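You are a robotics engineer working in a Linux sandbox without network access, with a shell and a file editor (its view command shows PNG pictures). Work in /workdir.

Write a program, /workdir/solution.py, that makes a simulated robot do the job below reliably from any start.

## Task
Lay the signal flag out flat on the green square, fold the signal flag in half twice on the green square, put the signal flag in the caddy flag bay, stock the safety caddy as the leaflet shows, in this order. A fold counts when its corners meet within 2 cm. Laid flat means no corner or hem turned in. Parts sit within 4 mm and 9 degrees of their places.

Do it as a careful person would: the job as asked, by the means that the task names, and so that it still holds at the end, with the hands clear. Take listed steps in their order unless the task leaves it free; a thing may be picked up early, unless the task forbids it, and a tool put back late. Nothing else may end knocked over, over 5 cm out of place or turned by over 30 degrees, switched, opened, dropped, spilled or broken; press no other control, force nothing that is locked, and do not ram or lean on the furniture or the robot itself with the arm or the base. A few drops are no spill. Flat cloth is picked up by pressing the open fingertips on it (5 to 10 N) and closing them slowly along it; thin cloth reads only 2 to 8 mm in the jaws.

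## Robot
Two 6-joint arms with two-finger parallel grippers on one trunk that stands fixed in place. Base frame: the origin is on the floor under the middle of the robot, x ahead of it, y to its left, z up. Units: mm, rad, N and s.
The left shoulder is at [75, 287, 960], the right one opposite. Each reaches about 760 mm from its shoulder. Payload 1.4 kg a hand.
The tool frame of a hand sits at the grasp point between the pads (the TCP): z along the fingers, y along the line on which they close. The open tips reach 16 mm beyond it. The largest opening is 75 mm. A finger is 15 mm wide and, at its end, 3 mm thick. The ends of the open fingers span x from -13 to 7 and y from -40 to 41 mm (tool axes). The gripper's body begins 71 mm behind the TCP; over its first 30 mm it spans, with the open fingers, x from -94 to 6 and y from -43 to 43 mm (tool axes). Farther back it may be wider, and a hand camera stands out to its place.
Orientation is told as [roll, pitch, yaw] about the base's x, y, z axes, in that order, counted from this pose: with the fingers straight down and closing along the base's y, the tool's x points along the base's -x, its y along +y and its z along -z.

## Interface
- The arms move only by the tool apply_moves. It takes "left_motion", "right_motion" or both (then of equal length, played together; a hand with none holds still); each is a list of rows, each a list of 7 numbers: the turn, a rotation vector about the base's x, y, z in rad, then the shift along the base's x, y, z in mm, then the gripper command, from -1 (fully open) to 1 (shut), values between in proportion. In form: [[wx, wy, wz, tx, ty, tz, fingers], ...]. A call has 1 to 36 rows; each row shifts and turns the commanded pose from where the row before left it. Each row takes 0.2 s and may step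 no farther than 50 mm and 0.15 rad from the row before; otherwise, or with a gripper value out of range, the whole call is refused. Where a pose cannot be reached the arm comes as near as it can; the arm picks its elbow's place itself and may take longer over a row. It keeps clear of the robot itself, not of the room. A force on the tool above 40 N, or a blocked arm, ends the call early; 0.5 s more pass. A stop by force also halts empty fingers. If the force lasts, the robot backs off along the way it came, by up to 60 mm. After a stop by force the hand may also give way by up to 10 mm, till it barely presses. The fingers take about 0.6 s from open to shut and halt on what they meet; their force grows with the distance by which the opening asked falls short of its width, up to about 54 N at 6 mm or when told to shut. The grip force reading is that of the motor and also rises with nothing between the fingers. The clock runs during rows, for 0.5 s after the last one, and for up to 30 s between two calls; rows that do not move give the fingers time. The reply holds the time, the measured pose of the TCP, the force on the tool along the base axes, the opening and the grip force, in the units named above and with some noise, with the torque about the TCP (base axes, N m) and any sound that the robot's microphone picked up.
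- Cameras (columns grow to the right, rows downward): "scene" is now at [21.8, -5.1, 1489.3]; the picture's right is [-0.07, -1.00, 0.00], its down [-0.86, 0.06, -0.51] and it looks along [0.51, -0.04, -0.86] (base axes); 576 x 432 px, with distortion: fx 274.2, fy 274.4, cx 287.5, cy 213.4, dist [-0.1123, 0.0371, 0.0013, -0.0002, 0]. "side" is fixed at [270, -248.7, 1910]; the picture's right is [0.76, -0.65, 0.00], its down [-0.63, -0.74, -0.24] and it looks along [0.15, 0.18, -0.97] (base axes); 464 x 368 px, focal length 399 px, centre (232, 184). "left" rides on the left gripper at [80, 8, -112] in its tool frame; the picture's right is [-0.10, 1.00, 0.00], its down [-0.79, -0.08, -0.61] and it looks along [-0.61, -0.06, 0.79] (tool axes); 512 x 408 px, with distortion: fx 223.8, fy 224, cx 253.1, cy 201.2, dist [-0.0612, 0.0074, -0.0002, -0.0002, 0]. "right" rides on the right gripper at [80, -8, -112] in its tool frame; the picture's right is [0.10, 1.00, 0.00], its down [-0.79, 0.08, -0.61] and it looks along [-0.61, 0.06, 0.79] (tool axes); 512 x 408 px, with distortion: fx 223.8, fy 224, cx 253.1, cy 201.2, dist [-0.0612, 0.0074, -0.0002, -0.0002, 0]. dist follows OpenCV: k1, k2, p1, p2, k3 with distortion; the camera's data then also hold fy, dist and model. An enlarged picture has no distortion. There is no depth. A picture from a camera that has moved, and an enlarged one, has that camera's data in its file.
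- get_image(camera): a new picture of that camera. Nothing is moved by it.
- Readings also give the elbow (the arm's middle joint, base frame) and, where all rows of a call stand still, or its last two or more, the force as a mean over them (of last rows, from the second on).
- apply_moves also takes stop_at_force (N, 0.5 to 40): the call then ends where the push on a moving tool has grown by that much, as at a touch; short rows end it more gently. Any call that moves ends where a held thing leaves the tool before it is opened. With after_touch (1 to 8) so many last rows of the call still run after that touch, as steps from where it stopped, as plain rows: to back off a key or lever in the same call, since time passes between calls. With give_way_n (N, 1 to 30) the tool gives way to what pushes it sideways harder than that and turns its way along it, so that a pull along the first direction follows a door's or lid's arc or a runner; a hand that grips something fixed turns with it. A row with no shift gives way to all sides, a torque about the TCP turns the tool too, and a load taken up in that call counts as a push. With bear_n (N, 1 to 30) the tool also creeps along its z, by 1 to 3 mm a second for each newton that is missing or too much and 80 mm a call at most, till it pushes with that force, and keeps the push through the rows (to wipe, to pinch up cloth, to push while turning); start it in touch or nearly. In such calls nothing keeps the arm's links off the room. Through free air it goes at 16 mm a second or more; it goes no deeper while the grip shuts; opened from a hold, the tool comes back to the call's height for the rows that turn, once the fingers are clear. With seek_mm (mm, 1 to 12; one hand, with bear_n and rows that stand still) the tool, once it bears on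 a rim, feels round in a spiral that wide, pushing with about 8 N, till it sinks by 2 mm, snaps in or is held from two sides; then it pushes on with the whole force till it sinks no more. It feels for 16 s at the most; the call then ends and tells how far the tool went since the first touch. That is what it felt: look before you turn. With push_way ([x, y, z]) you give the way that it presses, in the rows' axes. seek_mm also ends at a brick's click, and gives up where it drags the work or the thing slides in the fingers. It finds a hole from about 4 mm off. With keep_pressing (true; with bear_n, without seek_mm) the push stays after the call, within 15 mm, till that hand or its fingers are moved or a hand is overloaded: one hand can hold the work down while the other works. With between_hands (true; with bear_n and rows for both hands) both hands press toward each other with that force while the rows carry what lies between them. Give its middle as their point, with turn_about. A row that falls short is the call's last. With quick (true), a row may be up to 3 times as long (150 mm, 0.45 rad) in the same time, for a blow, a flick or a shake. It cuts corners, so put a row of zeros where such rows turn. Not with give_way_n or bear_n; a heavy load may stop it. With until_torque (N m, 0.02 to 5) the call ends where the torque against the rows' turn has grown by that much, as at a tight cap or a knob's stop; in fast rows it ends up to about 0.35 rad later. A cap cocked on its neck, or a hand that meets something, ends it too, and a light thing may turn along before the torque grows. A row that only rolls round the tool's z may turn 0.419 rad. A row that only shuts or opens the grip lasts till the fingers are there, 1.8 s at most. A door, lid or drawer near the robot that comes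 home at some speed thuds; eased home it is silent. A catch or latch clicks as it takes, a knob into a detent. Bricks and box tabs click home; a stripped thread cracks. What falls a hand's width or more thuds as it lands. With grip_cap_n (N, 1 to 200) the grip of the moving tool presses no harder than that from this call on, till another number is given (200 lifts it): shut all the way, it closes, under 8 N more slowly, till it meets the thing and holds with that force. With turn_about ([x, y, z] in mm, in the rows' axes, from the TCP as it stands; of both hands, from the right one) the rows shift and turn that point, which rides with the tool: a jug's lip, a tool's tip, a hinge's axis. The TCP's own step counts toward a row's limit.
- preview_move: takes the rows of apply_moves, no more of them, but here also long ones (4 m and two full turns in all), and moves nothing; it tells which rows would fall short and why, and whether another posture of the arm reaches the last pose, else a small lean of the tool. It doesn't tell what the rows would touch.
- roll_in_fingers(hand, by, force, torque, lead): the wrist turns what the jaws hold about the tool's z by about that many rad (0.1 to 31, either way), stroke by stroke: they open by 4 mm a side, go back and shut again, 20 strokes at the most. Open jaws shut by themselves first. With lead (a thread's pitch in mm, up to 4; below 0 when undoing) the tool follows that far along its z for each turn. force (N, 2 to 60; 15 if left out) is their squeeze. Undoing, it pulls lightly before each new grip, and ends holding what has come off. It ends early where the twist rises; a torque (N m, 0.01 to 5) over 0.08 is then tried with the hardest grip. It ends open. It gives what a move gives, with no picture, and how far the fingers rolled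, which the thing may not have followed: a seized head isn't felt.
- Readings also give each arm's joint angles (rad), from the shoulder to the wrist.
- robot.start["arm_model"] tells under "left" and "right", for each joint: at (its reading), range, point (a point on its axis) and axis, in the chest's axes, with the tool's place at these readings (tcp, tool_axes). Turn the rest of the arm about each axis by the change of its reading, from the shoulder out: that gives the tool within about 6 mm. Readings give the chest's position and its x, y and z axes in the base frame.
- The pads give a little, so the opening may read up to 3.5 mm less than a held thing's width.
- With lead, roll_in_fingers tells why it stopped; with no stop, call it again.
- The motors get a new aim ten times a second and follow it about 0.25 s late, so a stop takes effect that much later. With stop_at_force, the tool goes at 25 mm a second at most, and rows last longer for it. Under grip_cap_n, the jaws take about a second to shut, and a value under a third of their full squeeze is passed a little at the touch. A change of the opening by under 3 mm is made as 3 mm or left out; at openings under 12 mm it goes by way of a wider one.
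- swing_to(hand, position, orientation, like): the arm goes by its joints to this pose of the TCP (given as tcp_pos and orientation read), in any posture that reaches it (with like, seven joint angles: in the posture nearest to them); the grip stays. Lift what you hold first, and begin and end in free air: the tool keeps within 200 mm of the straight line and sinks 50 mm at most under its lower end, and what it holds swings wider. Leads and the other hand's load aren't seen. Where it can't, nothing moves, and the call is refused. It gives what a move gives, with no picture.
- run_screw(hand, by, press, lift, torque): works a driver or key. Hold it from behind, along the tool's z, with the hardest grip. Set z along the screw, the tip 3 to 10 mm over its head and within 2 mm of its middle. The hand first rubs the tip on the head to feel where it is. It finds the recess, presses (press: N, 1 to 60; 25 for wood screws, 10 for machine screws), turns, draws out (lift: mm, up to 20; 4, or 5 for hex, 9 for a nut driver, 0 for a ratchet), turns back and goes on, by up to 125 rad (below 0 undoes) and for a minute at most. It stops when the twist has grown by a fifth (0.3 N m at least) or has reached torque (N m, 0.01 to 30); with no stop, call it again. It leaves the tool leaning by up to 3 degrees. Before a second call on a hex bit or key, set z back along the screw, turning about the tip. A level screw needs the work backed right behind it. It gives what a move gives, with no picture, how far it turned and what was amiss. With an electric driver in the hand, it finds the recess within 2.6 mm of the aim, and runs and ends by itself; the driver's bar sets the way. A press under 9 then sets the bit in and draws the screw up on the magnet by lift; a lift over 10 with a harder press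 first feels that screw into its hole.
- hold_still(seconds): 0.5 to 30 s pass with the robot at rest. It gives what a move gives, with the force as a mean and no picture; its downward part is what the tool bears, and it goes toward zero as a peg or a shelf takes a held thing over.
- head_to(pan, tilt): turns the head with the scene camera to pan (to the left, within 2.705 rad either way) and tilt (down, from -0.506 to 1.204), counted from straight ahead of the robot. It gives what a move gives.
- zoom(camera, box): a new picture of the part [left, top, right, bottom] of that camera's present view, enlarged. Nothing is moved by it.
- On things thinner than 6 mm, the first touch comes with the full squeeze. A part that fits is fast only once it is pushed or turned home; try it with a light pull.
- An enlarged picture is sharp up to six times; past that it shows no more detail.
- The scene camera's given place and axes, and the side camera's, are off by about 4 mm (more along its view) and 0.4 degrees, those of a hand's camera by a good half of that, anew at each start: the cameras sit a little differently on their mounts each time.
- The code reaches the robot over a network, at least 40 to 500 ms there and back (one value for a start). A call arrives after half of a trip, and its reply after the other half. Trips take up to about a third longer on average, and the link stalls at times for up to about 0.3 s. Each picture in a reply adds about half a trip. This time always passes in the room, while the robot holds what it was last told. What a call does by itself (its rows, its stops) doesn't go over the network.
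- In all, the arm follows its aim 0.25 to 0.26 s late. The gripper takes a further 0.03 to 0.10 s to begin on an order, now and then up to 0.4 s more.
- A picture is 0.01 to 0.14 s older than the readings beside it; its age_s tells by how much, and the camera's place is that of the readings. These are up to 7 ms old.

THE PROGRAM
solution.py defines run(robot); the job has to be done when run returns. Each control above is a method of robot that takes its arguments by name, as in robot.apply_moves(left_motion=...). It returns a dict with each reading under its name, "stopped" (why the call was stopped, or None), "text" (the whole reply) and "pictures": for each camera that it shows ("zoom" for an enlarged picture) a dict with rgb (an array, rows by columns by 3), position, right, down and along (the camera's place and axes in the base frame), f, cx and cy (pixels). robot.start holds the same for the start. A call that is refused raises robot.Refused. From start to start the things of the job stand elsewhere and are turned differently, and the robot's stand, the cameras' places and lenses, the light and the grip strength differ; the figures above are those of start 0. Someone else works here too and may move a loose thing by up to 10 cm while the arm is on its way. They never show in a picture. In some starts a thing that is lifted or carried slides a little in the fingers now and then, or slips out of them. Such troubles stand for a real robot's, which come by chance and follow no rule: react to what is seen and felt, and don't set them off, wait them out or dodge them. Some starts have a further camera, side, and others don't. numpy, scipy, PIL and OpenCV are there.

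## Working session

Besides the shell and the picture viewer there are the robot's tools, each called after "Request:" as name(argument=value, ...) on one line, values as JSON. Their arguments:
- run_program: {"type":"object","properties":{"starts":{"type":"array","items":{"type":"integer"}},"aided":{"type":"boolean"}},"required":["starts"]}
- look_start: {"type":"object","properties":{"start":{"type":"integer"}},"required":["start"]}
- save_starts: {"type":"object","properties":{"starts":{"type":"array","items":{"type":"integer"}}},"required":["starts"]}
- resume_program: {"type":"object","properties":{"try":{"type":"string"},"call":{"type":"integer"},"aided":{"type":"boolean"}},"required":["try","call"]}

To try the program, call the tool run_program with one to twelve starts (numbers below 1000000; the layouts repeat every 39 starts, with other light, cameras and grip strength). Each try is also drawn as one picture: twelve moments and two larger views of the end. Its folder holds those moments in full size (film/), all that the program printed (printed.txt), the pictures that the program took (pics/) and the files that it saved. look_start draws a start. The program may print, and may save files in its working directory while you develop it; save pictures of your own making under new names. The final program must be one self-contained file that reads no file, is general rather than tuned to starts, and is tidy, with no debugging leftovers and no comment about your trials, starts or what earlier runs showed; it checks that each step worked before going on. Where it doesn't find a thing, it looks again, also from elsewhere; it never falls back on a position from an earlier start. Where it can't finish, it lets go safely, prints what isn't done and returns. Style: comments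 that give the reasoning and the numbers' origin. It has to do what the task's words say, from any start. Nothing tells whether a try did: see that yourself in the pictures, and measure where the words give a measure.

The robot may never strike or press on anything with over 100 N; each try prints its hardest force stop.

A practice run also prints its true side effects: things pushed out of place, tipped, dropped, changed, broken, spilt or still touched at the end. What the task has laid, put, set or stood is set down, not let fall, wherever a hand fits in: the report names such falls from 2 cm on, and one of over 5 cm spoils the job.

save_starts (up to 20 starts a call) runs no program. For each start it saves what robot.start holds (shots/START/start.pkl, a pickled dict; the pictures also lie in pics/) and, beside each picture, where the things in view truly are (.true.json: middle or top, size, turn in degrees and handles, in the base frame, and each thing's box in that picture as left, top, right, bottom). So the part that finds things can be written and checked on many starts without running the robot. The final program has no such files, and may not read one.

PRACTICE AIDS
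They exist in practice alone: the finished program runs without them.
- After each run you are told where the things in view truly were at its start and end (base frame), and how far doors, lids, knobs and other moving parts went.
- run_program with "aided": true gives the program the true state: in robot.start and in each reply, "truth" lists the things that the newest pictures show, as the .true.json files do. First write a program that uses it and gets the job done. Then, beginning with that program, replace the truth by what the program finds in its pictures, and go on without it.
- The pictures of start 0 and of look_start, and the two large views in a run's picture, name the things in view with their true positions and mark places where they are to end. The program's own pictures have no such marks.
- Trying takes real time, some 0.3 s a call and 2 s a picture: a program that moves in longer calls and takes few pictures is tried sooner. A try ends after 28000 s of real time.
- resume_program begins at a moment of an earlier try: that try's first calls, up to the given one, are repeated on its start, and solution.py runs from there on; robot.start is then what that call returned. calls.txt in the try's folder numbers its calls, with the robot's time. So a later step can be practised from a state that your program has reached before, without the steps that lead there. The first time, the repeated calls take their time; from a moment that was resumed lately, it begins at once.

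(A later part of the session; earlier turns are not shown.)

```bash
cd /workdir; cat src/60_parts.py src/70_stock.py | head -420
```

```text
# ---------------------------------------------------------------------------
# Seeing the parts
# ---------------------------------------------------------------------------
def frame_of(axis):
    """Axes whose z is the given direction."""
    pivot = np.cross(UP, axis)
    return turn(unit(pivot + (1e-9, 0, 0)) * math.atan2(length(pivot), axis[2]))


class Shape:
    """A round part. Its profile is a list of (height, radius) from the foot up; colours
    tells which classes its side shows up to which height; grips between which heights it is
    held; cap how far under the top the groove of a cap runs. A part's pose is (foot, axis)."""

    def __init__(self, profile, colours, grips, cap=None):
        self.heights, self.radii = np.array(profile, float).T
        self.height, self.width = self.heights[-1], 2 * self.radii.max()
        self.colours, self.grips, self.cap = colours, grips, cap

    def radius(self, height):
        return np.interp(height, self.heights, self.radii)

    def middle(self, foot, axis):
        return foot + axis * self.height / 2

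    def lying(self, spot, yaw):
        """The pose in which it lies over a spot of something level, its top toward a heading.
        It rests on the two rims that stand out most on either side of its weight."""
        weight = 0.4 * self.height
        pairs = [[i, j] for i in np.flatnonzero(self.heights <= weight) for j in np.flatnonzero(self.heights > weight)]
        pair = max(pairs, key=lambda pair: np.interp(weight, self.heights[pair], self.radii[pair]))
        slope, base = np.polyfit(self.heights[pair], self.radii[pair], 1)
        axis = unit([*toward(yaw), slope])
        return spot + UP * (base + slope * self.height / 2) - axis * self.height / 2, axis

    def leaning(self, floor, room, yaw):
        """The pose in which it leans toward a heading in a hole that is too wide for it:
        its foot touches floor and wall, its side the rim across."""
        tilts, radius = np.linspace(0, 1.0, 60), self.radii[1]
        spans = 2 * radius / np.cos(tilts) + (FOAM - FLOOR - 2 * radius * np.sin(tilts)) * np.tan(tilts)
        tilt = np.interp(2 * room, spans, tilts)
        foot = floor + np.r_[toward(yaw) * (radius * math.cos(tilt) - room), radius * math.sin(tilt)]
        return foot, np.r_[toward(yaw) * math.sin(tilt), math.cos(tilt)]

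    def outline(self, foot, axis, eye, spacing=4.0):
        """The edges that show from the eye: the two flanks and the rims."""
        axes = frame_of(axis)
        eye = (eye - foot) @ axes
        out, bearing = length(eye[:2]), heading(eye)
        slopes = np.diff(self.radii) / np.diff(self.heights)
        # A side with the slope s faces the eye where cos(angle from the eye) exceeds this.
        limits = (self.radii[:-1] + slopes * (eye[2] - self.heights[:-1])) / max(out, 1e-6)
        points, along = [], []
        for low, high, slope, limit in zip(self.heights, self.heights[1:], slopes, limits):
            for sign in (-1, 1) if abs(limit) < 1 else ():
                radial = toward(bearing + sign * math.acos(limit))
                for height in np.arange(low + 2, high - 1, spacing):
                    points.append([*(radial * self.radius(height)), height])
                    along.append([*(radial * slope), 1.0])
        faces = np.r_[-2 if eye[2] < 0 else 2, limits, -2 if eye[2] > self.height else 2]
        for k, (height, radius) in enumerate(zip(self.heights, self.radii)):
            for angle in np.arange(-math.pi, math.pi, spacing / radius):
                if math.cos(angle) > min(faces[k:k + 2]):
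                    points.append([*(toward(bearing + angle) * radius), height])
                    along.append([*toward(bearing + angle + math.pi / 2), 0.0])
        points, along = np.array(points), unit(along)
        rays = points[:, None] + unit(eye - points)[:, None] * np.arange(2.0, 130, 2)[:, None]
        hidden = ((np.hypot(rays[..., 0], rays[..., 1]) < self.radius(rays[..., 2]) - 0.5)
                  & (rays[..., 2] > 0.5) & (rays[..., 2] < self.height - 0.5)).any(1)
        points, along = points[~hidden], along[~hidden]
        return Outline(foot + points @ axes.T, along @ axes.T, np.cross(along, eye - points) @ axes.T, ANY, ANY)

    def patches(self, foot, axis, eye):
        """Points on the side that faces the eye, and the colours they have (bit sets)."""
        facing = unit(np.cross(np.cross(axis, eye - foot), axis))
        points, bits, low = [], [], 0
        for high, classes in self.colours:
            for height in np.arange(low + 4, high - 3, 7.0):
                for angle in (-0.7, 0, 0.7):
                    points.append(foot + axis * height + turn(axis * angle) @ facing * self.radius(height))
                    bits.append(sum(1 << c for c in classes))
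            low = high
        return np.array(points), np.array(bits)


SILVER = [PALE, DARK, WOOD, OTHER]
SHAPES = {      # in the order of the leaflet's steps
    "flashlight": Shape([(0, 16.2), (1, 17.2), (85, 17.2), (93, 21), (112, 21), (114, 19)],
                        [(82, [YELLOW]), (114, [DARK])], (78, 96)),
    "signal horn": Shape([(0, 22.2), (1, 23.2), (74, 23.2), (85, 11.5), (95, 11.5), (99, 6.5), (112, 8.5), (128, 19.5)],
                         [(74, SILVER), (128, [RED, ORANGE])], (60, 68)),
    "shear pin tube": Shape([(0, 10.2), (1, 11.2), (70, 11.2)], [(70, [GREEN])], (42, 58), cap=15),
    "spare plug tube": Shape([(0, 12.2), (1, 13.2), (100, 13.2)], [(100, [BLUE, DARK, OTHER])], (50, 88), cap=15),
    "large bung": Shape([(0, 19.3), (1, 20.3), (14, 20.3), (85, 12.3)], [(85, [WOOD])], (48, 72)),
    "medium bung": Shape([(0, 14.3), (1, 15.3), (14, 15.3), (72, 9.3)], [(72, [WOOD])], (44, 62)),
    "small bung": Shape([(0, 9.3), (1, 10.3), (14, 10.3), (60, 6.3)], [(60, [WOOD])], (42, 52)),
    "patch tub": Shape([(0, 17.7), (1, 18.7), (76, 18.7)], [(76, [RED, ORANGE])], (44, 64), cap=15),
}


class Search:
    """Rates how well a picture bears out a part at many places at once."""

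    def __init__(self, view, caddy, near, step):
        """Places are tried so many mm apart, round about a point."""
        self.view, self.caddy, self.step = view, caddy, step
        # The bench's grain is soft, so its slope is alike at both scales and cancels.
        image = view.rgb.astype(np.float32)
        slopes = [[ndimage.gaussian_filter(image, (scale, scale, 0), order=order) for order in ((0, 1, 0), (1, 0, 0))]
                  for scale in (1.0, 3.0)]
        width = 1 + 2 * round(0.5 * step * view.f[0] / length(near - view.p))
        layers = []
        for x, y in map(toward, np.arange(12) * math.pi / 12):
            across, along, soft = (np.linalg.norm(a * dx + b * dy, axis=2) for (dx, dy), a, b in
                                   ((slopes[0], x, y), (slopes[0], -y, x), (slopes[1], x, y)))
            sharp = np.maximum(across - np.maximum(along, 0.8 * soft) - 0.4, 0)
            layers.append(cv2.GaussianBlur(cv2.dilate(sharp / (sharp + 1.5), np.ones((width, width))), (0, 0), 0.7))
        self.edges = np.array(layers)

    def edge_score(self, points, along, shifts):
        """How strong an edge runs along those of these points that are in view, for each shift."""
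        view = self.view
        run = view.project(points + along) - view.project(points)
        layer = np.round(np.arctan2(run[:, 0], -run[:, 1]) * 12 / math.pi).astype(int) % 12
        uv = view.project(points + shifts[:, None])
        u, v = np.moveaxis(np.clip(np.round(uv), 0, view.size - 1).astype(int), -1, 0)
        seen = view.inside(uv, 1) & (view.classes[v, u] > 0)
        return (self.edges[layer, v, u] * seen).sum(1) / np.maximum(seen.sum(1), 0.6 * len(points) + 1e-6)

    def rate(self, shape, foot, axis, shifts):
        """Scores from 0 to 1 for the part at a pose shifted by each of these (30 mm at most)."""
        view, outline = self.view, shape.outline(foot, axis, self.view.p, spacing=5.0)
        points, bits = shape.patches(foot, axis, view.p)
        shown, painted = self.in_sight(outline.points), self.in_sight(points)
        seen = sample(view.classes, view.project(points[painted] + shifts[:, None]), smooth=False).astype(int)
        colours = ((1 << seen) & bits[painted] > 0).sum(1) / np.maximum((seen > 0).sum(1), 0.4 * painted.sum() + 1e-6)
        return self.edge_score(outline.points[shown], outline.along[shown], shifts) * (0.2 + 0.8 * colours)

    def in_sight(self, points):
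        """Which points are not down in the foam."""
        return (points[:, 2] > TABLE + FOAM) | ~within(local(self.caddy, points), FOAM_SIZE, 0, FOAM_MIDDLE)

    def best(self, shape, poses, reach=30):
        """For each pose the best score within reach of it, and where; the best first."""
        ticks = self.step * np.arange(-(reach // self.step), reach // self.step + 1)
        shifts, found = np.array([(x, y, 0) for x in ticks for y in ticks]), []
        for foot, axis in poses:
            scores = self.rate(shape, foot, axis, shifts)
            found.append((scores.max(), foot + shifts[scores.argmax()], axis))
        return sorted(found, key=lambda entry: -entry[0])

    def groove(self, shape, foot, axis):
        """How plainly the groove of a cap shows where this pose has it."""
        facing = unit(np.cross(np.cross(axis, self.view.p - foot), axis))
        radial = np.array([turn(axis * angle) @ facing for angle in np.linspace(-1, 1, 21)])
        ring = foot + axis * (shape.height - shape.cap) + radial * shape.width / 2
        return self.edge_score(ring, np.cross(axis, radial), np.outer(np.arange(-4, 4.1, 0.5), axis)).max()


def swivelled(shape, pose, angles):
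    """A pose turned about the upright through the part's middle by each of these angles."""
    middle = shape.middle(*pose)
    return [(middle + turn(UP * angle) @ (pose[0] - middle), turn(UP * angle) @ pose[1]) for angle in angles]


# ---------------------------------------------------------------------------
# Stocking the caddy
# ---------------------------------------------------------------------------
GRIP_IN_TOOL = np.array([-3.0, 0.0, 6.0])     # a held part's axis passes here, 10 mm inside the tips
LEAN = 0.12              # lets the far edge of a foot dip 2 to 5 mm into its hole
FOUND = 0.66             # a part in full view scores 0.74 to 0.93, a bung of another size under 0.65


def finger_points(opening, side):
    """Points on a finger (tool axes): a three-cornered plate that thickens toward its root."""
    points = []
    for z in np.arange(17, -70, -7):
        front = np.interp(-z, [-17, 3, 23, 43, 54, 57], [-9, -21, -39, -56, -75, -94])
        thick = np.interp(-z, [-17, 3, 23, 43, 58], [3, 6, 11, 17, 25])
        points += [(x, side * (opening / 2 + y), z) for y in (0, thick)
                   for x in np.linspace(front, 6, math.ceil((6 - front) / 9) + 1)]
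    return np.array(points)


def hand_points(opening):
    """Points on the right hand: fingers, the underside of its body, wrist and camera."""
    def block(xs, ys, zs):
        return np.stack(np.meshgrid(xs, ys, zs), -1).reshape(-1, 3)

    return np.vstack([finger_points(opening, -1), finger_points(opening, 1),
                      block(np.linspace(-94, 6, 11), np.linspace(-45, 45, 9), [-62]),
                      block([-94, -44, 6], [-45, 0, 45], [-95, -140]),
                      block([64, 80, 96], [-22, -8, 6], [-128, -112, -96]),
                      block([20, 35, 50], [-8], [-107])])


class Grasp:
    """How a part is moved: the hand's axes as it takes and as it puts, the grip's height over
    the foot, the openings for taking and letting go, and the poses it goes from and to."""

    def __init__(self, merit, taking, putting, height, opening, release, source, goal):
        self.merit, self.taking, self.putting, self.height = merit, taking, putting, height
        self.opening, self.release, self.source, self.goal = opening, release, source, goal
        self.held = None         # once it is taken: the part's pose in the tool's axes


class PartFinder:
    """Knows where the parts are."""

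    def __init__(self, bench):
        self.bench, self.arm = bench, bench.right
        self.loose = {}          # where each loose part was last seen
        self.seated, self.refuted = [], []

    def hole(self, name, height):
        return at_height(placed(self.bench.caddy, HOLES[name][:2]), height)

    @property
    def poses(self):
        return {**self.loose, **{name: (self.hole(name, FLOOR), UP) for name in self.seated}}

    def views(self):
        """Pictures of the bench: first of where the parts are laid out, then of where one may
        have fallen or rolled, then from the hand, which sees behind the tall parts."""
        bench, arm = self.bench, self.arm
        bench.park(arm)
        bench.find_caddy()
        for pan, tiles in ((-0.7, ((-95, -295), (185, -295))), (-0.7, ((-70, 0), (170, 0), (-95, -590), (185, -590))),
                           (0.1, ((-70, 290), (190, 290)))):
            bench.face(pan, 0.95)
            bench.overview()
            corners = (placed(bench.caddy, box_corners((310, 340)) + tile) for tile in tiles)
            yield [bench.close_up([at_height(xy, 0), at_height(xy, 70)]) for xy in corners]
        for xy in ((60, -300), (-60, -420), (150, -220), (130, 0)):
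            p = at_height(placed(bench.caddy, xy), 290)
            arm.travel(p, bench.least_tilt(arm, p), opening=FULL_GAP, clear=170)
            arm.rest()
            yield [self.picture()]

    def picture(self, points=None):
        """A picture from the hand, with the fingers and the gripper's body masked."""
        view = self.bench.hand_view(self.arm, points)[0]
        p, R = self.arm.hand_pose(view)
        body = np.array([(x, y, -62) for x in (-94, 6) for y in (-70, 70)])
        for part in (finger_points(self.arm.gap, -1), finger_points(self.arm.gap, 1), body):
            view.hide_hull(p + part @ R.T, 2.5)
        return view

    def ground(self, xy):
        """Height of what is at a place: the foam, the folded flag in its bay, or the bench."""
        own = local(self.bench.caddy, xy)
        return FOAM if within(own, FOAM_SIZE, 5, FOAM_MIDDLE) else FLOOR + 10 if within(own, CADDY) else 0

    def cells(self, view):
        """Spots 60 mm apart that a picture shows; those across the caddy's walls at both levels."""
        spots = [(x, y, 0) for x in range(-270, 400, 60) for y in range(-750, 460, 60) if abs(x) > 130 or abs(y) > 100]
        spots += [(x, y, FOAM if x > 30 else FLOOR + 10) for x in range(-120, 121, 60) for y in range(-90, 91, 60)]
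        spots = [at_height(placed(self.bench.caddy, (x, y)), level) for x, y, level in spots]
        return [spot for spot in spots if view.inside(view.project(spot), -10)]

    def resting(self, shape, found):
        """Of some scored poses, those that neither float nor sink into the ground."""
        return [(score, foot, axis) for score, foot, axis in found if abs(
            (foot[2] + axis[2] * shape.heights - length(axis[:2]) * shape.radii).min()
            - TABLE - self.ground(shape.middle(foot, axis))) < 3]

    def standing(self, view, names):
        """Sightings (score, name, foot, axis) of these parts upright."""
        cells = self.cells(view)
        search = Search(view, self.bench.caddy, np.mean(cells, 0), 2.0)
        return [(score, name, foot, axis) for name in names for score, foot, axis
                in self.resting(SHAPES[name], search.best(SHAPES[name], [(cell, UP) for cell in cells]))]

    def fallen(self, view, names):
        """Sightings of these parts lying (coarse first, then fine), or fallen into a hole."""
        for name, pose in self.poses.items():
            if name not in names:
                self.hide(view, name, pose, 1.0)
        cells, yaws, sightings = self.cells(view), np.radians(np.arange(0, 360, 10)), []
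        coarse, fine = (Search(view, self.bench.caddy, np.mean(cells, 0), step) for step in (5.0, 1.5))
        for name in names:
            shape = SHAPES[name]
            likely = self.resting(shape, coarse.best(shape, [shape.lying(cell, yaw) for cell in cells for yaw in yaws]))
            lying = [near for _, *pose in likely[:16] for near in swivelled(shape, pose, np.radians([-5, -2.5, 0, 2.5, 5]))]
            leaning = [shape.leaning(self.hole(other, FLOOR), HOLES[other][2], yaw) for other in HOLES for yaw in yaws
                       if other not in self.seated and HOLES[other][2] >= HOLES[name][2]]
            sightings += [(score, name, foot, axis) for score, foot, axis in fine.best(shape, lying, 6) + fine.best(shape, leaning, 3)]
        return sightings

    def assign(self, sightings):
        """Give each loose part its best sighting that no better one of another part contests.
        One that a look from the hand did not bear out ranks lower."""
        def rank(sighting):
            score, name, foot, axis = sighting
            return 0.15 * sum(other == name and length(foot - there) < 12 for other, there in self.refuted) - score

        self.loose = {}
        for score, name, *pose in sorted((sighting for sighting in sightings if sighting[0] > FOUND), key=rank):
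            if name not in self.loose and all(length(SHAPES[name].middle(*pose) - SHAPES[other].middle(*there)) > 22
                                              for other, there in self.poses.items()):
                self.loose[name] = tuple(pose)

    def survey(self, needed, dropped):
        """Find the parts that are not yet seated. The needed one must be among them. If it may
        have been dropped, it is not taken to stand just because it looks so."""
        sightings, self.loose = [], {}
        for views in self.views():
            for view in views: DEV_keep(view, "parts")
            for look, doubted in ((self.standing, None), (self.fallen, dropped and needed)):
                names = [name for name in SHAPES if name not in self.poses or name == doubted]
                sightings += [sighting for view in views if names for sighting in look(view, names)]
                self.assign(sightings)
                for name in names: LOG("survey", name, max([0] + [s[0] for s in sightings if s[1] == name]), *((self.loose[name][0], DEV_error(self.bench, name, *self.loose[name])) if name in self.loose else ()))
            if len(self.poses) == len(SHAPES):
                return
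        if needed not in self.loose:
            raise Failed(f"the {needed} was not found")

    @staticmethod
    def refine(view, shape, pose, spread, axes=np.eye(3)):
        """Fit a part's pose to a picture. spread bounds its turn and shift along some axes."""
        foot, axis = pose
        outline = shape.outline(foot, axis, view.p, spacing=2.0)
        middle = shape.middle(foot, axis)

        def moved(x, points):
            return middle + (points - middle) @ turn(axes @ x[:3]).T + axes @ x[3:]

        def scene(x):
            shifted = copy.copy(outline)
            shifted.points = moved(x, outline.points)
            return [(view, shifted)]

        fit = Fit(scene, np.zeros(6), spread, reaches=(9, 6, 4, 3, 2))
        LOG("refine", fit.agreeing, len(fit.found), np.degrees(fit.x[:3]), fit.x[3:], fit.doubt[3:])
        return moved(fit.x, foot), turn(axes @ fit.x[:3]) @ axis

    @staticmethod
    def hide(view, name, pose, margin):
        view.hide_hull(SHAPES[name].outline(*pose, view.p).points, margin)

    def picture_of(self, name, pose, margin, also=()):
        """An enlarged picture from the hand round a part, with the nearer parts masked."""
        (foot, axis), shape = pose, SHAPES[name]
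        view = self.picture([end + (x, y, 0) for end in (foot, foot + axis * shape.height, *also)
                             for x, y in box_corners((0, 0), shape.width / 2 + margin)])
        DEV_keep(view, "p_" + name, pose)
        for other, there in self.poses.items():
            if other != name and length((there[0] - view.p)[:2]) < length((foot - view.p)[:2]):
                self.hide(view, other, there, 2.0)
        return view

    def confirm(self, name):
        """Look from the hand for a part near where it should be, and note just where it is."""
        shape, pose = SHAPES[name], self.loose[name]
        view, lies = self.picture_of(name, pose, 22), pose[1][2] < 0.5
        search = Search(view, self.bench.caddy, pose[0], 1.5)
        score, *near = search.best(shape, swivelled(shape, pose, np.arange(-3, 4) * 0.05) if lies else [pose], 21)[0]
        LOG("confirm", name, score)
        if score < 0.45:
            self.refuted.append((name, pose[0]))
            return False
        foot, axis = self.refine(view, shape, near, [0.002, 0.002, 0.04 if lies else 0.002, 3, 3, 1.5])
        ends = [(view.slid_to(foot, pose[0][2]), axis)]
        if lies and shape.cap:      # only the groove tells a tube's top from its foot
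            ends.append((ends[0][0] + axis * shape.height, -axis))
            LOG("grooves", [search.groove(shape, *end) for end in ends])
            ends.sort(key=lambda end: -search.groove(shape, *end))
        self.loose[name] = ends[0]
        LOG("confirmed", self.loose[name][0] - pose[0], DEV_error(self.bench, name, *self.loose[name]))
        return True

    def sits(self, name):
        """Look from the hand whether a part sits in its hole, and not on the foam."""
        seat = self.hole(name, FLOOR), UP
        search = Search(self.picture_of(name, seat, 25), self.bench.caddy, seat[0], 1.0)
        inside, on_top = (search.best(SHAPES[name], [(self.hole(name, level), UP)], 6)[0][0] for level in (FLOOR, FOAM))
        LOG("sits", name, inside, on_top, DEV_over(self.bench, name))
        return inside > max(0.3, on_top)


class Stock(PartFinder):
    """Puts the parts into their holes with the right hand."""

    # ----- planning ---------------------------------------------------------
    @staticmethod
    def posts(poses):
        """Parts as upright posts (x, y, radius, height) that contain them."""
        posts = []
        for name, (foot, axis) in poses.items():
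            shape = SHAPES[name]
            heights = np.unique(np.r_[shape.heights, np.linspace(0, shape.height, 8)])
            if axis[2] > 0.95:      # what stands below something wider needs no post of its own
                radii = shape.radius(heights)
                heights = heights[radii > np.r_[np.maximum.accumulate(radii[::-1])[-2::-1], 0]]
            for height, radius in zip(heights, shape.radius(heights)):
                x, y, z = foot + axis * height
                posts.append((x, y, radius, z - TABLE + radius * length(axis[:2])))
        return posts

    def clearance(self, points, poses):
        """How far each set of points stays from bench, caddy, robot and these parts; below 0
        inside one. All are taken to reach down to the bench, so the way straight up is free too."""
        xy, height = points[..., :2], points[..., 2] - TABLE

        def distance(beside, top):
            above = height - top
            return (np.hypot(np.maximum(beside, 0), np.maximum(above, 0)) + np.minimum(np.maximum(beside, above), 0)).min(-1)

        def beside_box(own, size, middle=(0, 0)):
            return (np.abs(own - middle) - np.array(size) / 2).max(-1)

        own = local(self.bench.caddy, xy)
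        gaps = [height.min(-1), distance(beside_box(own, CADDY), FLOOR + 8), distance(beside_box(own, FOAM_SIZE, FOAM_MIDDLE), FOAM - 2),
                *(distance(np.abs(beside) - 2.5, RIM) for beside in (beside_box(own, CADDY) + 2.5, beside_box(own, BAY, BAY_MIDDLE) - 2.5)),
                # The arm stops about 10 mm short of the robot's deck and of its own base.
                distance(beside_box(xy, (312, 900)), 110) - 9,
                distance(np.linalg.norm(xy - ARM_BASE["right"][:2], axis=-1) - 70, 320) - 9]
        return np.min(gaps + [distance(np.hypot(xy[..., 0] - x, xy[..., 1] - y) - radius, top)
                              for x, y, radius, top in self.posts(poses)], axis=0)
```

```bash
cd /workdir; cat src/60_parts.py src/70_stock.py | tail -n +421; grep -E "MARK" runs/134_start4/log.txt runs/134_start3/log.txt runs/133_start14/log.txt
```

```text
    @staticmethod
    def grip_point(shape, pose, height):
        """Where a part is gripped. The fingertips reach 14 mm under that point, so on a thin
        part that lies it is raised."""
        foot, axis = pose
        return foot + axis * height + UP * max(0, 15 - shape.radius(height)) * (axis[2] < 0.5)

    def ways(self, shape, pose, tilt, stations):
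        """The tool axes all round a part at a tilt to its axis that the arm reaches at some
        stations (grip height, rise, lean), and a rating for each: joints well off their limits."""
        choices, ratings = [], []
        for yaw in np.radians(np.arange(0, 360, 10)):
            R, slack = frame_of(pose[1]) @ tool_axes(heading(pose[1]) + yaw, tilt), 1.0
            for height, rise, lean in stations:
                if slack > 0.06 and R[2, 2] < -0.3:
                    leaned = turn(R[:, 1] * lean)
                    p = pose[0] + leaned @ (self.grip_point(shape, pose, height) - pose[0] - R @ GRIP_IN_TOOL) + rise * UP
                    slack = min(slack, self.arm.slack(p, leaned @ R))
            if 0.06 < slack < 1:
                choices.append(R)
                spun = abs(wrap(heading(np.cross(R[:, 1], UP)) - self.arm.azimuth(pose[0])))
                ratings.append(25 * min(slack - 0.17, 0) - 8 * (slack < 0.09) - 0.5 * spun)
        return np.array(choices), np.array(ratings)

    def best_way(self, ways, grip, opening, poses):
        """The best of some ways, with its rating; room counts up to 7 mm, under 3 mm threefold."""
        choices, ratings = ways
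        room = self.clearance(grip + (hand_points(opening) - GRIP_IN_TOOL) @ choices.transpose(0, 2, 1), poses)
        ratings = ratings + np.minimum(room, 7) + 2 * np.minimum(room - 3, 0)
        return ratings.max(), choices[ratings.argmax()]

    def plan_move(self, name, source, goals):
        """The best grasp that takes a part from a pose to one of some others, or to its hole
        (goal None). The hand keeps its tilt to the part's axis; round that axis it is free."""
        shape, others = SHAPES[name], {other: pose for other, pose in self.poses.items() if other != name}
        (low, high), seat = shape.grips, (self.hole(name, FLOOR + 2), UP)
        upright = source[1][2] > 0.97
        best = Grasp(-np.inf, *[None] * 7)
        for tilt in np.radians([-10, 0, 10, 20, 27, 34, 41, 48, 54, 60, 66] if upright else np.arange(-138, 139, 6)):
            takings = self.ways(shape, source, tilt, [(low, 0, 0), (high, 10, 0)])
            for goal in goals if len(takings[0]) else ():
                puttings = self.ways(shape, goal or seat, tilt, [(low, 0, 0), (high, 30, 0)] if goal else
                                     [(low, 0, 0), (high, 55, 0), (high, 35, LEAN)])
                # An upright hand is stiffest and sees the hole best; past 45 degrees it creeps as it presses.
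                cost = 0 if goal else 2 * abs(tilt - 0.15) + 25 * max(0, tilt - 0.8, -0.2 - tilt)
                for height in np.linspace(low, high, 4) if len(puttings[0]) else ():
                    width = 2 * shape.radius(np.arange(height - 12 - 20 * (not upright), shape.height)).max()
                    put, putting = self.best_way(puttings, self.grip_point(shape, goal or seat, height), width + 7, others)
                    for opening in (width + 18, width + 11):
                        take, taking = self.best_way(takings, self.grip_point(shape, source, height), opening, {**others, name: source})
                        merit = take + put - cost - 0.05 * (height - low)       # a deep grip holds best
                        if merit > best.merit:
                            best = Grasp(merit, taking, putting, height, opening, width + 7, source, goal)
                            best.note = round(math.degrees(tilt)), round(height), round(opening - width), round(take, 1), round(put, 1), goal
        return best

    def free_spots(self, name):
        """Three spots beside the caddy, far from the other things and within easy reach."""
        others = [SHAPES[other].middle(*pose) for other, pose in self.poses.items() if other != name]
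        grid = [placed(self.bench.caddy, (x, y)) for x in range(-140, 201, 20) for y in range(-440, -199, 20)]
        spots = []
        for _ in range(3):
            spots.append(at_height(max(grid, key=lambda xy: min([130] + [length(xy - other[:2]) for other in others])
                                       - 0.3 * abs(length(xy - ARM_BASE["right"][:2]) - 360)), 0))
            grid = [xy for xy in grid if length(xy - spots[-1][:2]) > 70]
        return spots

    def plan(self, name):
        """Straight into the hole if that goes well. Else the part is first stood on a free spot,
        or laid there, turned so that it can be stood up."""
        source = self.loose[name]
        grasp = self.plan_move(name, source, [None])
        if grasp.merit < 6:
            spots = self.free_spots(name)
            moved = self.plan_move(name, source, [(spot, UP) for spot in spots])
            if moved.merit < -4 and source[1][2] < 0.5:
                laid = self.plan_move(name, source, [SHAPES[name].lying(spots[0], self.arm.azimuth(spots[0]) + yaw)
                                                     for yaw in (-1.57, 1.57, -2.1, 2.1, -1.0, 1.0)])
                moved = max(moved, laid, key=lambda grasp: grasp.merit)
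            if moved.merit > grasp.merit and (grasp.merit < -20 or self.plan_move(name, (spots[0], UP), [None]).merit > grasp.merit + 5):
                grasp = moved
        if grasp.merit < -20:
            raise Failed(f"the hand finds no room to take the {name}")
        LOG("plan", name, grasp.merit, *grasp.note)
        return grasp

    # ----- handling ---------------------------------------------------------
    @property
    def skyline(self):
        return max([RIM + 10] + [top for *_, top in self.posts(self.poses)])

    def hover(self, xy, R, opening):
        """Go over all parts to where the hand's camera sees a spot on the bench. The nearer the
        axes are to those of the grasp, the more of the arm's errors fall out."""
        arm, clear = self.arm, self.skyline + 18
        yaw = heading(np.cross(R[:, 1], UP))
        tilt = np.clip(math.atan2(R[:2, 2] @ toward(yaw), -R[2, 2]), -0.2, 0.95)
        poses = []
        for yaw, tilt in [(yaw, tilt * share) for share in (1, 0.6, 0.2)] + [(arm.azimuth(xy), t) for t in (0, 0.4, 0.8)]:
            R = tool_axes(yaw, tilt)
            p = tcp_for(at_height(xy, clear), R)
            p[2] += max(0, TABLE + clear - (p + hand_points(FULL_GAP) @ R.T)[:, 2].min())
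            # The view begins 5 degrees behind the fingers' direction, so a tilted hand stands back.
            eye = arm.camera_pose(p, R)[0]
            p[:2] -= toward(yaw) * max(0, math.tan(tilt + 0.1) * (eye[2] - TABLE) - (xy[:2] - eye[:2]) @ toward(yaw))
            poses.append((p, R))
        arm.travel(*max(poses, key=lambda pose: min(0.08, arm.slack(*pose))), opening, clear=clear + 12)
        arm.rest()

    def take(self, name):
        """Pick a part up. Gives its grasp, or None if the part was not where it was last seen."""
        arm, shape = self.arm, SHAPES[name]
        grasp = self.plan(name)
        self.hover(shape.middle(*grasp.source), grasp.taking, grasp.opening)
        if not self.confirm(name):
            return None
        grasp = self.plan(name)
        (foot, axis), R = grasp.source, grasp.taking
        grip = self.grip_point(shape, grasp.source, grasp.height)
        over = at_height(grip, max(top for *_, top in self.posts({name: grasp.source})) + 22)
        arm.travel(at_height(grip, self.skyline + 30) - R @ GRIP_IN_TOOL, R, grasp.opening, clear=self.skyline + 18)
        arm.go(over - R @ GRIP_IN_TOOL, R, step=14)
        # Each stage steers out what friction left of the one before.
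        for goal in (over - 5 * UP, over - 10 * UP, grip + 5 * UP, grip):
            p, axes = arm.pose
            stopped = arm.shift(goal - p - axes @ GRIP_IN_TOOL, step=5, rest=1, stop_at_force=9)
            p, axes = arm.pose
            if stopped and length(p + axes @ GRIP_IN_TOOL - grip) > 7:
                self.withdraw()
                return None
        LOG("at grip", p + axes @ GRIP_IN_TOOL - grip, np.degrees(turn_of(axes @ R.T)))
        arm.fingers(0, rows=5, rest=1)
        p, axes = arm.pose
        LOG("gripped", arm.gap, arm.force, p + axes @ GRIP_IN_TOOL - grip)
        if arm.gap < 2 * shape.radius(grasp.height) - 5:
            arm.fingers(grasp.opening)
            self.withdraw()
            return None
        # The fingers have centred the part between them.
        grasp.held = axes.T @ (foot - p) * (1, 0, 1), unit(axes.T @ axis * (1, 0, 1))
        del self.loose[name]
        return grasp

    @property
    def holds(self):
        return self.arm.opening == 0 and self.arm.gap > 5

    def withdraw(self):
        p, R = self.arm.aimed
        self.arm.go(np.r_[p[:2], max(p[2], TABLE + self.skyline + 35)], R, step=18)

    def held_pose(self, grasp):
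        p, R = self.arm.pose
        return p + R @ grasp.held[0], R @ grasp.held[1]

    def carry(self, name, grasp, goal, R):
        """Take the held part's foot to a point, no higher than the way asks for, so that a
        fall would be short. Gives whether it got there."""
        arm, shape = self.arm, SHAPES[name]
        foot, axis = grasp.held
        across = np.array([frame_of(axis) @ (*toward(angle), 0) for angle in np.arange(8) * math.pi / 4])
        # The part is taken to hang 12 mm lower, as it may slide in the fingers.
        body = np.vstack([hand_points(arm.gap)] + [foot + height * axis + across * shape.width / 2
                                                   for height in np.linspace(-12, shape.height, 5)])
        start, end = arm.aimed, (goal - R @ foot, R)
        for rise in np.arange(45, 220, 10):
            a, b = ((np.r_[p[:2], max(p[2], TABLE + rise - (R @ foot)[2])], R) for p, R in (start, end))
            way = [a, *arm.sweep(a, b, 16)]
            if self.clearance(np.array([p + body @ R.T for p, R in way[1:-1]]), self.poses).min() > 10:
                break
        LOG("carry at", rise)
        if DEV_drop(self, name, a, way): return False
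        return not (arm.go(*a, step=15) or arm.follow(way[2::2], step=22) or arm.go(*end, step=14, rest=2)) and self.holds

    def steer(self, grasp, spot, axis, step=3.0, **options):
        """Move the command by what the held part lacks to have its foot at a spot, along an axis."""
        arm, (foot, now) = self.arm, self.held_pose(grasp)
        lean = turn(np.cross(now, axis))
        goal = arm.aim[0] + spot - foot + (lean - np.eye(3)) @ (arm.pose[0] - foot), lean @ arm.aim[1]
        return arm.play([row[arm] for row in divide({arm: arm.aim}, {arm: goal}, step)] + [goal], **options)

    def sink(self, grasp, level):
        """Lower the held part's foot to a level, and give how much of the way is left. Friction
        in the joints can feel like a touch, so only one that comes twice at a place counts."""
        left = self.held_pose(grasp)[0][2] - level
        for _ in range(4):
            before = left
            self.arm.shift(-left * UP, step=2.5, rest=1, stop_at_force=6)
            left = self.held_pose(grasp)[0][2] - level
            LOG("sink", left, self.arm.force)
            if left < 3.5 or left > before - 1.5:
                break
        return left

    def let_go(self, grasp):
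        self.arm.fingers(grasp.release, rows=3, rest=1)
        self.withdraw()

    def set_down(self, name, grasp, pose, R):
        """Set the held part down in a pose."""
        if self.carry(name, grasp, pose[0] + 30 * UP, R):
            self.steer(grasp, pose[0] + 22 * UP, pose[1], step=5, stop_at_force=8)
            self.sink(grasp, pose[0][2] - 3)
            self.loose[name] = np.r_[self.held_pose(grasp)[0][:2], pose[0][2]], pose[1]
            self.let_go(grasp)

    def measure(self, name, grasp):
        """Find hole and held part in one picture, so that errors of the arm and of the camera's
        mount fall out. Gives whether the hole was made out."""
        arm, shape, bench = self.arm, SHAPES[name], self.bench
        (foot, axis), hole = self.held_pose(grasp), self.hole(name, FOAM)
        view = self.picture_of(name, (foot, axis), 14, also=[hole])
        p, R = arm.hand_pose(view)
        # It may have slid down between the pads: its foot is the first full arc below the grip.
        side = R[:, 1]
        ahead, slides = np.cross(side, axis), np.arange(-9, 36.0)
        outline = shape.outline(foot, axis, view.p, spacing=1.0)
        arc = ((outline.points - foot) @ axis < 3) & (np.abs(outline.along @ axis) < 0.1)
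        search = Search(view, bench.caddy, foot, 1.0)
        scores = np.array([search.edge_score(outline.points[arc], outline.along[arc], aside * side - np.outer(slides, axis))
                           for aside in np.arange(-3, 3.1)])
        best = scores.max(0)
        LOG("held", "".join(str(min(9, int(10 * x))) for x in best))
        if best.max() > 0.35:
            first = np.argmax((best > 0.7 * best.max()) & (best >= np.r_[best[1:], 0]))
            # Less than 5 mm is rather the foot standing off to the front or back, which looks alike.
            slide = slides[first] * (slides[first] > 5)
            near = foot + (scores[:, first].argmax() - 3) * side - slides[first] * axis
            near = view.slid_to(near, foot[2] - slide)
            LOG("slide", slides[first], scores[:, first].argmax() - 3)
            foot, axis = self.refine(view, shape, (near, axis), [0.015, 0.02, 0.001, 2, 3, 3 if slide else 1.5], np.c_[ahead, side, axis])
            foot = view.slid_to(foot, near[2])
            grasp.held = R.T @ (foot - p), R.T @ axis
        for other, pose in {**self.poses, name: (foot, axis)}.items():
            self.hide(view, other, pose, 1.0)

        def caddy_at(x):
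            yaw = bench.caddy[2] + x[2]
            return np.r_[hole[:2] + x[:2] - placed(np.array([0, 0, yaw]), HOLES[name][:2]), yaw]

        fit = Fit(lambda x: [(view.nudged([0, 0, 0, 0, 0, -x[3]]), caddy_outline(caddy_at(x), view.p))],
                  np.zeros(4), [4, 4, 0.015, 1.5], reaches=(18, 12, 8, 5, 3, 2))
        LOG("hole", fit.agreeing, fit.found.sum(), fit.x, "foot", foot - hole - fit.x[[0, 1, 3]], np.degrees(axis[:2]), DEV_over(self.bench, name))
        if fit.agreeing <= max(8, 0.5 * fit.found.sum()):
            return False
        bench.caddy = bench.caddy + (view.slid_to(hole + fit.x[[0, 1, 3]], hole[2]) - hole)
        return True

    def feed(self, grasp, hole, aside):
        """A hole has 1.3 mm of play, less than the arm's friction leaves. So the part comes down
        3 mm short of it, leaning: its far edge dips in, and the rim leads it to the middle as
        it slides ahead. Gives how deep it got."""
        arm, forces = self.arm, []
        side = unit(arm.pose[1][:, 1] * (1, 1, 0))
        ahead = np.cross(side, UP)
        aim, axis = hole - 3 * ahead + aside * side, unit(UP + LEAN * ahead)
        for height in (24, 15, 8):
            self.steer(grasp, aim + height * UP, axis, step=5 if height > 20 else 3)
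            forces.append(arm.force[2])
        self.steer(grasp, aim - 8 * UP, axis, step=2, stop_at_force=4)
        notes = []
        for _ in range(14):
            off, push = self.held_pose(grasp)[0] - aim, arm.force[2] - np.median(forces)
            notes.append(np.round([off @ ahead - 3, off @ side, off[2], push], 1))
            if off[2] < -5.5 or off @ ahead > 7 or not self.holds:
                break
            # The soft wrist pushes ahead with 0.35 N a mm, so the foot slides only under a light push.
            down = np.interp(push, [2, 4, 7], [2, 0, -1]) * UP
            if off[2] < 2 or push > 3:
                arm.shift(2 * ahead - down, step=1.6)
            else:
                arm.shift(-np.clip(off, -1, 1) * (1, 1, 0) - down, step=1.6)
        LOG("feed", *notes)
        arm.play([arm.read])        # a push against the hole's wall would bind it
        self.steer(grasp, self.held_pose(grasp)[0] - 6 * UP, UP, step=4)
        return FOAM - FLOOR - self.sink(grasp, TABLE + FLOOR)

    def insert(self, name, grasp):
        """Put the held part into its hole. Gives whether it went in."""
        arm = self.arm
        for attempt, aside in enumerate((0, 0, 2, -2, 0, 3.5, -3.5)):
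            if not self.measure(name, grasp) and self.holds:
                self.bench.find_caddy()
                if not self.carry(name, grasp, self.hole(name, FOAM + 32), grasp.putting):
                    return False
                self.measure(name, grasp)
            if not self.holds:
                return False
            depth = self.feed(grasp, self.hole(name, FOAM), aside)
            LOG("depth", depth, "attempt", attempt)
            # From 20 mm on the hole guides it, and it has less than 10 mm to sink.
            if depth > 20 or not self.holds:
                return self.holds
            if depth < 4:
                # It stands on the foam, which tells how far along the camera's line of sight it is.
                (p, R), foot = arm.pose, self.held_pose(grasp)[0]
                foot = arm.lens.at(*arm.camera_pose(p, R)).slid_to(foot, TABLE + FOAM - 1)
                grasp.held = R.T @ (foot - p), grasp.held[1]
            arm.shift((max(depth, 0) + 12) * UP, step=4)
            self.steer(grasp, self.hole(name, FOAM + 32), UP, step=6)
            arm.rest()
        return False

    def stock(self, name):
        """Get a part into its hole, wherever it is or gets to on the way."""
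        for attempt in range(8):
            if name not in self.loose:
                self.survey(name, dropped=attempt > 0)
            grasp = self.take(name)
            if grasp is None:
                del self.loose[name]
            elif grasp.goal:
                self.set_down(name, grasp, grasp.goal, grasp.putting)
            elif self.carry(name, grasp, self.hole(name, FOAM + 32), grasp.putting) and self.insert(name, grasp):
                self.seated.append(name)
                self.let_go(grasp)
                if self.sits(name):
                    LOG("SEATED", name)
                    return
                self.seated.remove(name)
            if self.holds:
                self.set_down(name, grasp, grasp.source, grasp.taking)
            if self.holds:
                break
            LOG("AGAIN", name)
        raise Failed(f"the {name} could not be put in")
runs/134_start4/log.txt:  96 #57 MARK ready
runs/134_start4/log.txt: 338 #84 MARK edge
runs/134_start4/log.txt: 693 #120 MARK dropped
runs/134_start4/log.txt: 796 #140 MARK edge
runs/134_start4/log.txt:1121 #176 MARK dropped
runs/134_start4/log.txt:1304 #198 MARK flat
runs/134_start4/log.txt:1541 #227 MARK one
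runs/134_start4/log.txt:1748 #257 MARK two
runs/134_start4/log.txt:1933 #275 MARK stowed
runs/134_start3/log.txt: 106 #57 MARK ready
runs/134_start3/log.txt: 357 #84 MARK edge
runs/134_start3/log.txt: 665 #120 MARK dropped
runs/134_start3/log.txt: 865 #142 MARK flat
runs/134_start3/log.txt:1164 #163 MARK one
runs/134_start3/log.txt:1464 #195 MARK two
runs/134_start3/log.txt:1662 #213 MARK stowed
runs/133_start14/log.txt:  40 #25 MARK ready
runs/133_start14/log.txt: 253 #63 MARK flashlight
runs/133_start14/log.txt: 318 #93 MARK signal horn
runs/133_start14/log.txt: 376 #122 MARK shear pin tube
runs/133_start14/log.txt: 536 #165 MARK spare plug tube
runs/133_start14/log.txt: 601 #193 MARK large bung
runs/133_start14/log.txt: 655 #222 MARK medium bung
runs/133_start14/log.txt: 880 #295 MARK small bung
runs/133_start14/log.txt: 923 #319 MARK patch tub
```

```bash
cd /workdir; for s in 13 15; do echo == $s; grep -n -A60 DROPPED runs/133_start$s/log.txt | grep -v -E "sink|refine|held|slide|feed" | cut -c1-200 | head -48; tail -5 runs/133_start$s/log.txt | cut -c1-200; done
```

```text
== 13
124: 410 #184 DROPPED medium bung 0.5
125- 410 #184 AGAIN medium bung
126- 419 #189 caddy 255 [-1.57  1.96 -0.03]
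127- 434 #194 survey medium bung 0.58
128- 434 #194 survey small bung 0.6
129- 434 #194 survey patch tub 0.91 [ 348.85 -399.54  740.  ] err [-0.2  2.5  0. ] tilt 0 yaw -80/0
130- 553 #194 survey medium bung 0.82 [ 455.37 -457.92  756.73] err [-1.9  2.1  0. ] tilt 96 yaw 20/110
131- 553 #194 survey small bung 0.72
132- 577 #199 survey small bung 0.72
133- 716 #199 survey medium bung 0.82 [ 455.37 -457.92  756.73] err [-1.9  2.1  0. ] tilt 96 yaw 20/110
134- 716 #199 survey small bung 0.75 [ 705.4  -102.21  751.51] err [194.9 315.2  -0.1] tilt 95 yaw 18/84
135- 731 #199 plan medium bung 2.27 -54 44 11 -4.0 6.3 (array([ 254.04, -597.11,  740.  ]), array([0., 0., 1.]))
136- 752 #202 confirm medium bung 0.7
138- 752 #202 confirmed [  7.8  -12.39   0.  ] err [  6.1 -10.2   0. ] tilt 96 yaw 20/109
139- 765 #202 plan medium bung 2.35 -54 44 11 -3.9 6.3 (array([ 254.04, -597.11,  740.  ]), array([0., 0., 1.]))
140- 778 #208 at grip [ 0.34 -0.33  0.35] [-0.45  0.54  0.05]
141- 780 #209 gripped 26.4 [-0.41  0.46  0.87] [-0.18 -0.54 -0.06]
142- 780 #209 carry at 45
144- 794 #216 AGAIN medium bung
145- 798 #216 plan medium bung 13.08 20 50 18 7.0 6.8 None
146- 803 #219 confirm medium bung 0.72
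148- 803 #219 confirmed [ 0.55 -4.52  0.  ] err [ 3.3 -3.9 -0. ] tilt 0 yaw -53/39
149- 805 #219 plan medium bung 13.08 20 50 18 7.0 6.8 None
150- 813 #225 at grip [-0.3   0.15 -1.63] [0.31 0.19 0.31]
151- 814 #226 gripped 24.2 [-0.71  1.08  0.42] [ 0.94 -1.76 -0.83]
152- 814 #226 carry at 55
156- 823 #230 hole 73 77 [ 1.64 -1.68  0.    0.73] foot [ 3.59  1.64 30.94] [0.38 0.42] true [0.8 2. ] z 34 tilt 1
157- 829 #234 STOPPED stopped in row 8 (right hand): the force on the tool changed by as much as was asked; the commanded pose now lies on the row's line, as far along as the tool got
161- 841 #243 depth 29.83 attempt 0
162- 845 #246 sits medium bung 0.84 0.36 true [-0.2 -1. ] z -30 tilt 0
163- 845 #246 SEATED medium bung
164- 845 #246 MARK medium bung
165- 854 #246 FAILED the hand finds no room to take the small bung
166- 854 #246 truth {'name': 'small bung', 'centre': [518.0, -384.0, 749.0], 'size': [21.0, 21.0, 60.0], 'yaw': 18.0, 'tilt': 95, 'foot_top_z': [735.0, 763.0]}
167- 857 #246 plan patch tub 13.55 10 51 18 7.0 6.9 None
168- 865 #249 confirm patch tub 0.73
170- 865 #249 confirmed [ 3.58 -3.74  0.  ] err [ 3.1 -1.  -0. ] tilt 0 yaw -80/149
171- 867 #249 plan patch tub 13.55 10 51 18 7.0 6.9 None
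172- 873 #255 at grip [ 0.27  0.8  -0.78] [-0.73  0.55  0.59]
173- 874 #256 gripped 36.8 [-1.2  -0.25  1.81] [ 0.47  1.46 -1.06]
174- 874 #256 carry at 65
178- 880 #260 hole 43 45 [-0.32  0.65 -0.    0.65] foot [ 1.03 -1.36 32.15] [-1.12  0.13] true [-0.2 -1.9] z 33 tilt 0
179- 886 #264 STOPPED stopped in row 8 (right hand): the force on the tool changed by as much as was asked; the commanded pose now lies on the row's line, as far along as the tool got
183- 895 #272 depth 30.41 attempt 0
184- 898 #275 sits patch tub 0.73 0.48 true [-1.2  0.1] z -30 tilt 0
 895 #272 sink -0.41 [-2.3  0.3  1.3]
 895 #272 depth 30.41 attempt 0
 898 #275 sits patch tub 0.73 0.48 true [-1.2  0.1] z -30 tilt 0
 898 #275 SEATED patch tub
 898 #275 MARK patch tub
== 15
196:1242 #277 DROPPED patch tub 0.2
197-1242 #277 AGAIN patch tub
198-1247 #282 caddy 241 [-1.56  0.66  0.  ]
199-1253 #287 survey patch tub 0.76 [ 403.48 -543.96  740.  ] err [-12.3  15.2  19. ] tilt 90 yaw 37/0
200-1277 #287 survey patch tub 0.82 [ 439.11 -587.6   758.7 ] err [ 0.2  1.7 -0.3] tilt 90 yaw 37/127
201-1285 #287 plan patch tub 10.88 -42 44 11 4.5 6.4 (array([ 359.63, -495.81,  740.  ]), array([0., 0., 1.]))
202-1299 #290 confirm patch tub 0.81
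204-1299 #290 grooves [np.float64(0.8656902060351906), np.float64(0.0920233549000168)]
205-1299 #290 confirmed [  6.27 -11.1    0.  ] err [ 6.8 -9.1 -0.2] tilt 90 yaw 37/126
206-1307 #290 plan patch tub 11.04 -42 44 11 4.7 6.4 (array([ 359.63, -495.81,  740.  ]), array([0., 0., 1.]))
207-1315 #296 at grip [ 0.13 -0.15  0.47] [ 1.22 -0.5   0.33]
208-1316 #297 gripped 36.5 [0.17 0.14 0.73] [ 0.58 -0.26  0.22]
209-1316 #297 carry at 45
211-1325 #304 AGAIN patch tub
212-1328 #304 plan patch tub 13.53 10 51 18 7.0 6.9 None
213-1331 #307 confirm patch tub 0.84
215-1331 #307 confirmed [ 5.44 -1.81  0.  ] err [ 2.5 -0.7 -0. ] tilt 0 yaw 102/160
216-1334 #307 plan patch tub 13.52 10 51 18 7.0 6.9 None
217-1339 #313 at grip [ 0.19 -0.43 -0.21] [ 0.91 -0.21  0.12]
218-1341 #314 gripped 36.2 [ 0.02 -0.06  2.35] [ 0.22 -0.59 -0.31]
219-1341 #314 carry at 55
223-1347 #318 hole 45 46 [ 1.67 -0.6  -0.   -0.72] foot [-2.44  2.77 31.79] [-0.9 -0.9] true [-3.2  2.1] z 31 tilt 1
226-1358 #325 depth 26.5 attempt 0
227-1361 #328 sits patch tub 0.87 0.54 true [0.8 0.1] z -30 tilt 0
228-1361 #328 SEATED patch tub
229-1361 #328 MARK patch tub
1358 #325 sink 3.5 [-0.1 -0.3  0.2]
1358 #325 depth 26.5 attempt 0
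1361 #328 sits patch tub 0.87 0.54 true [0.8 0.1] z -30 tilt 0
1361 #328 SEATED patch tub
1361 #328 MARK patch tub
```

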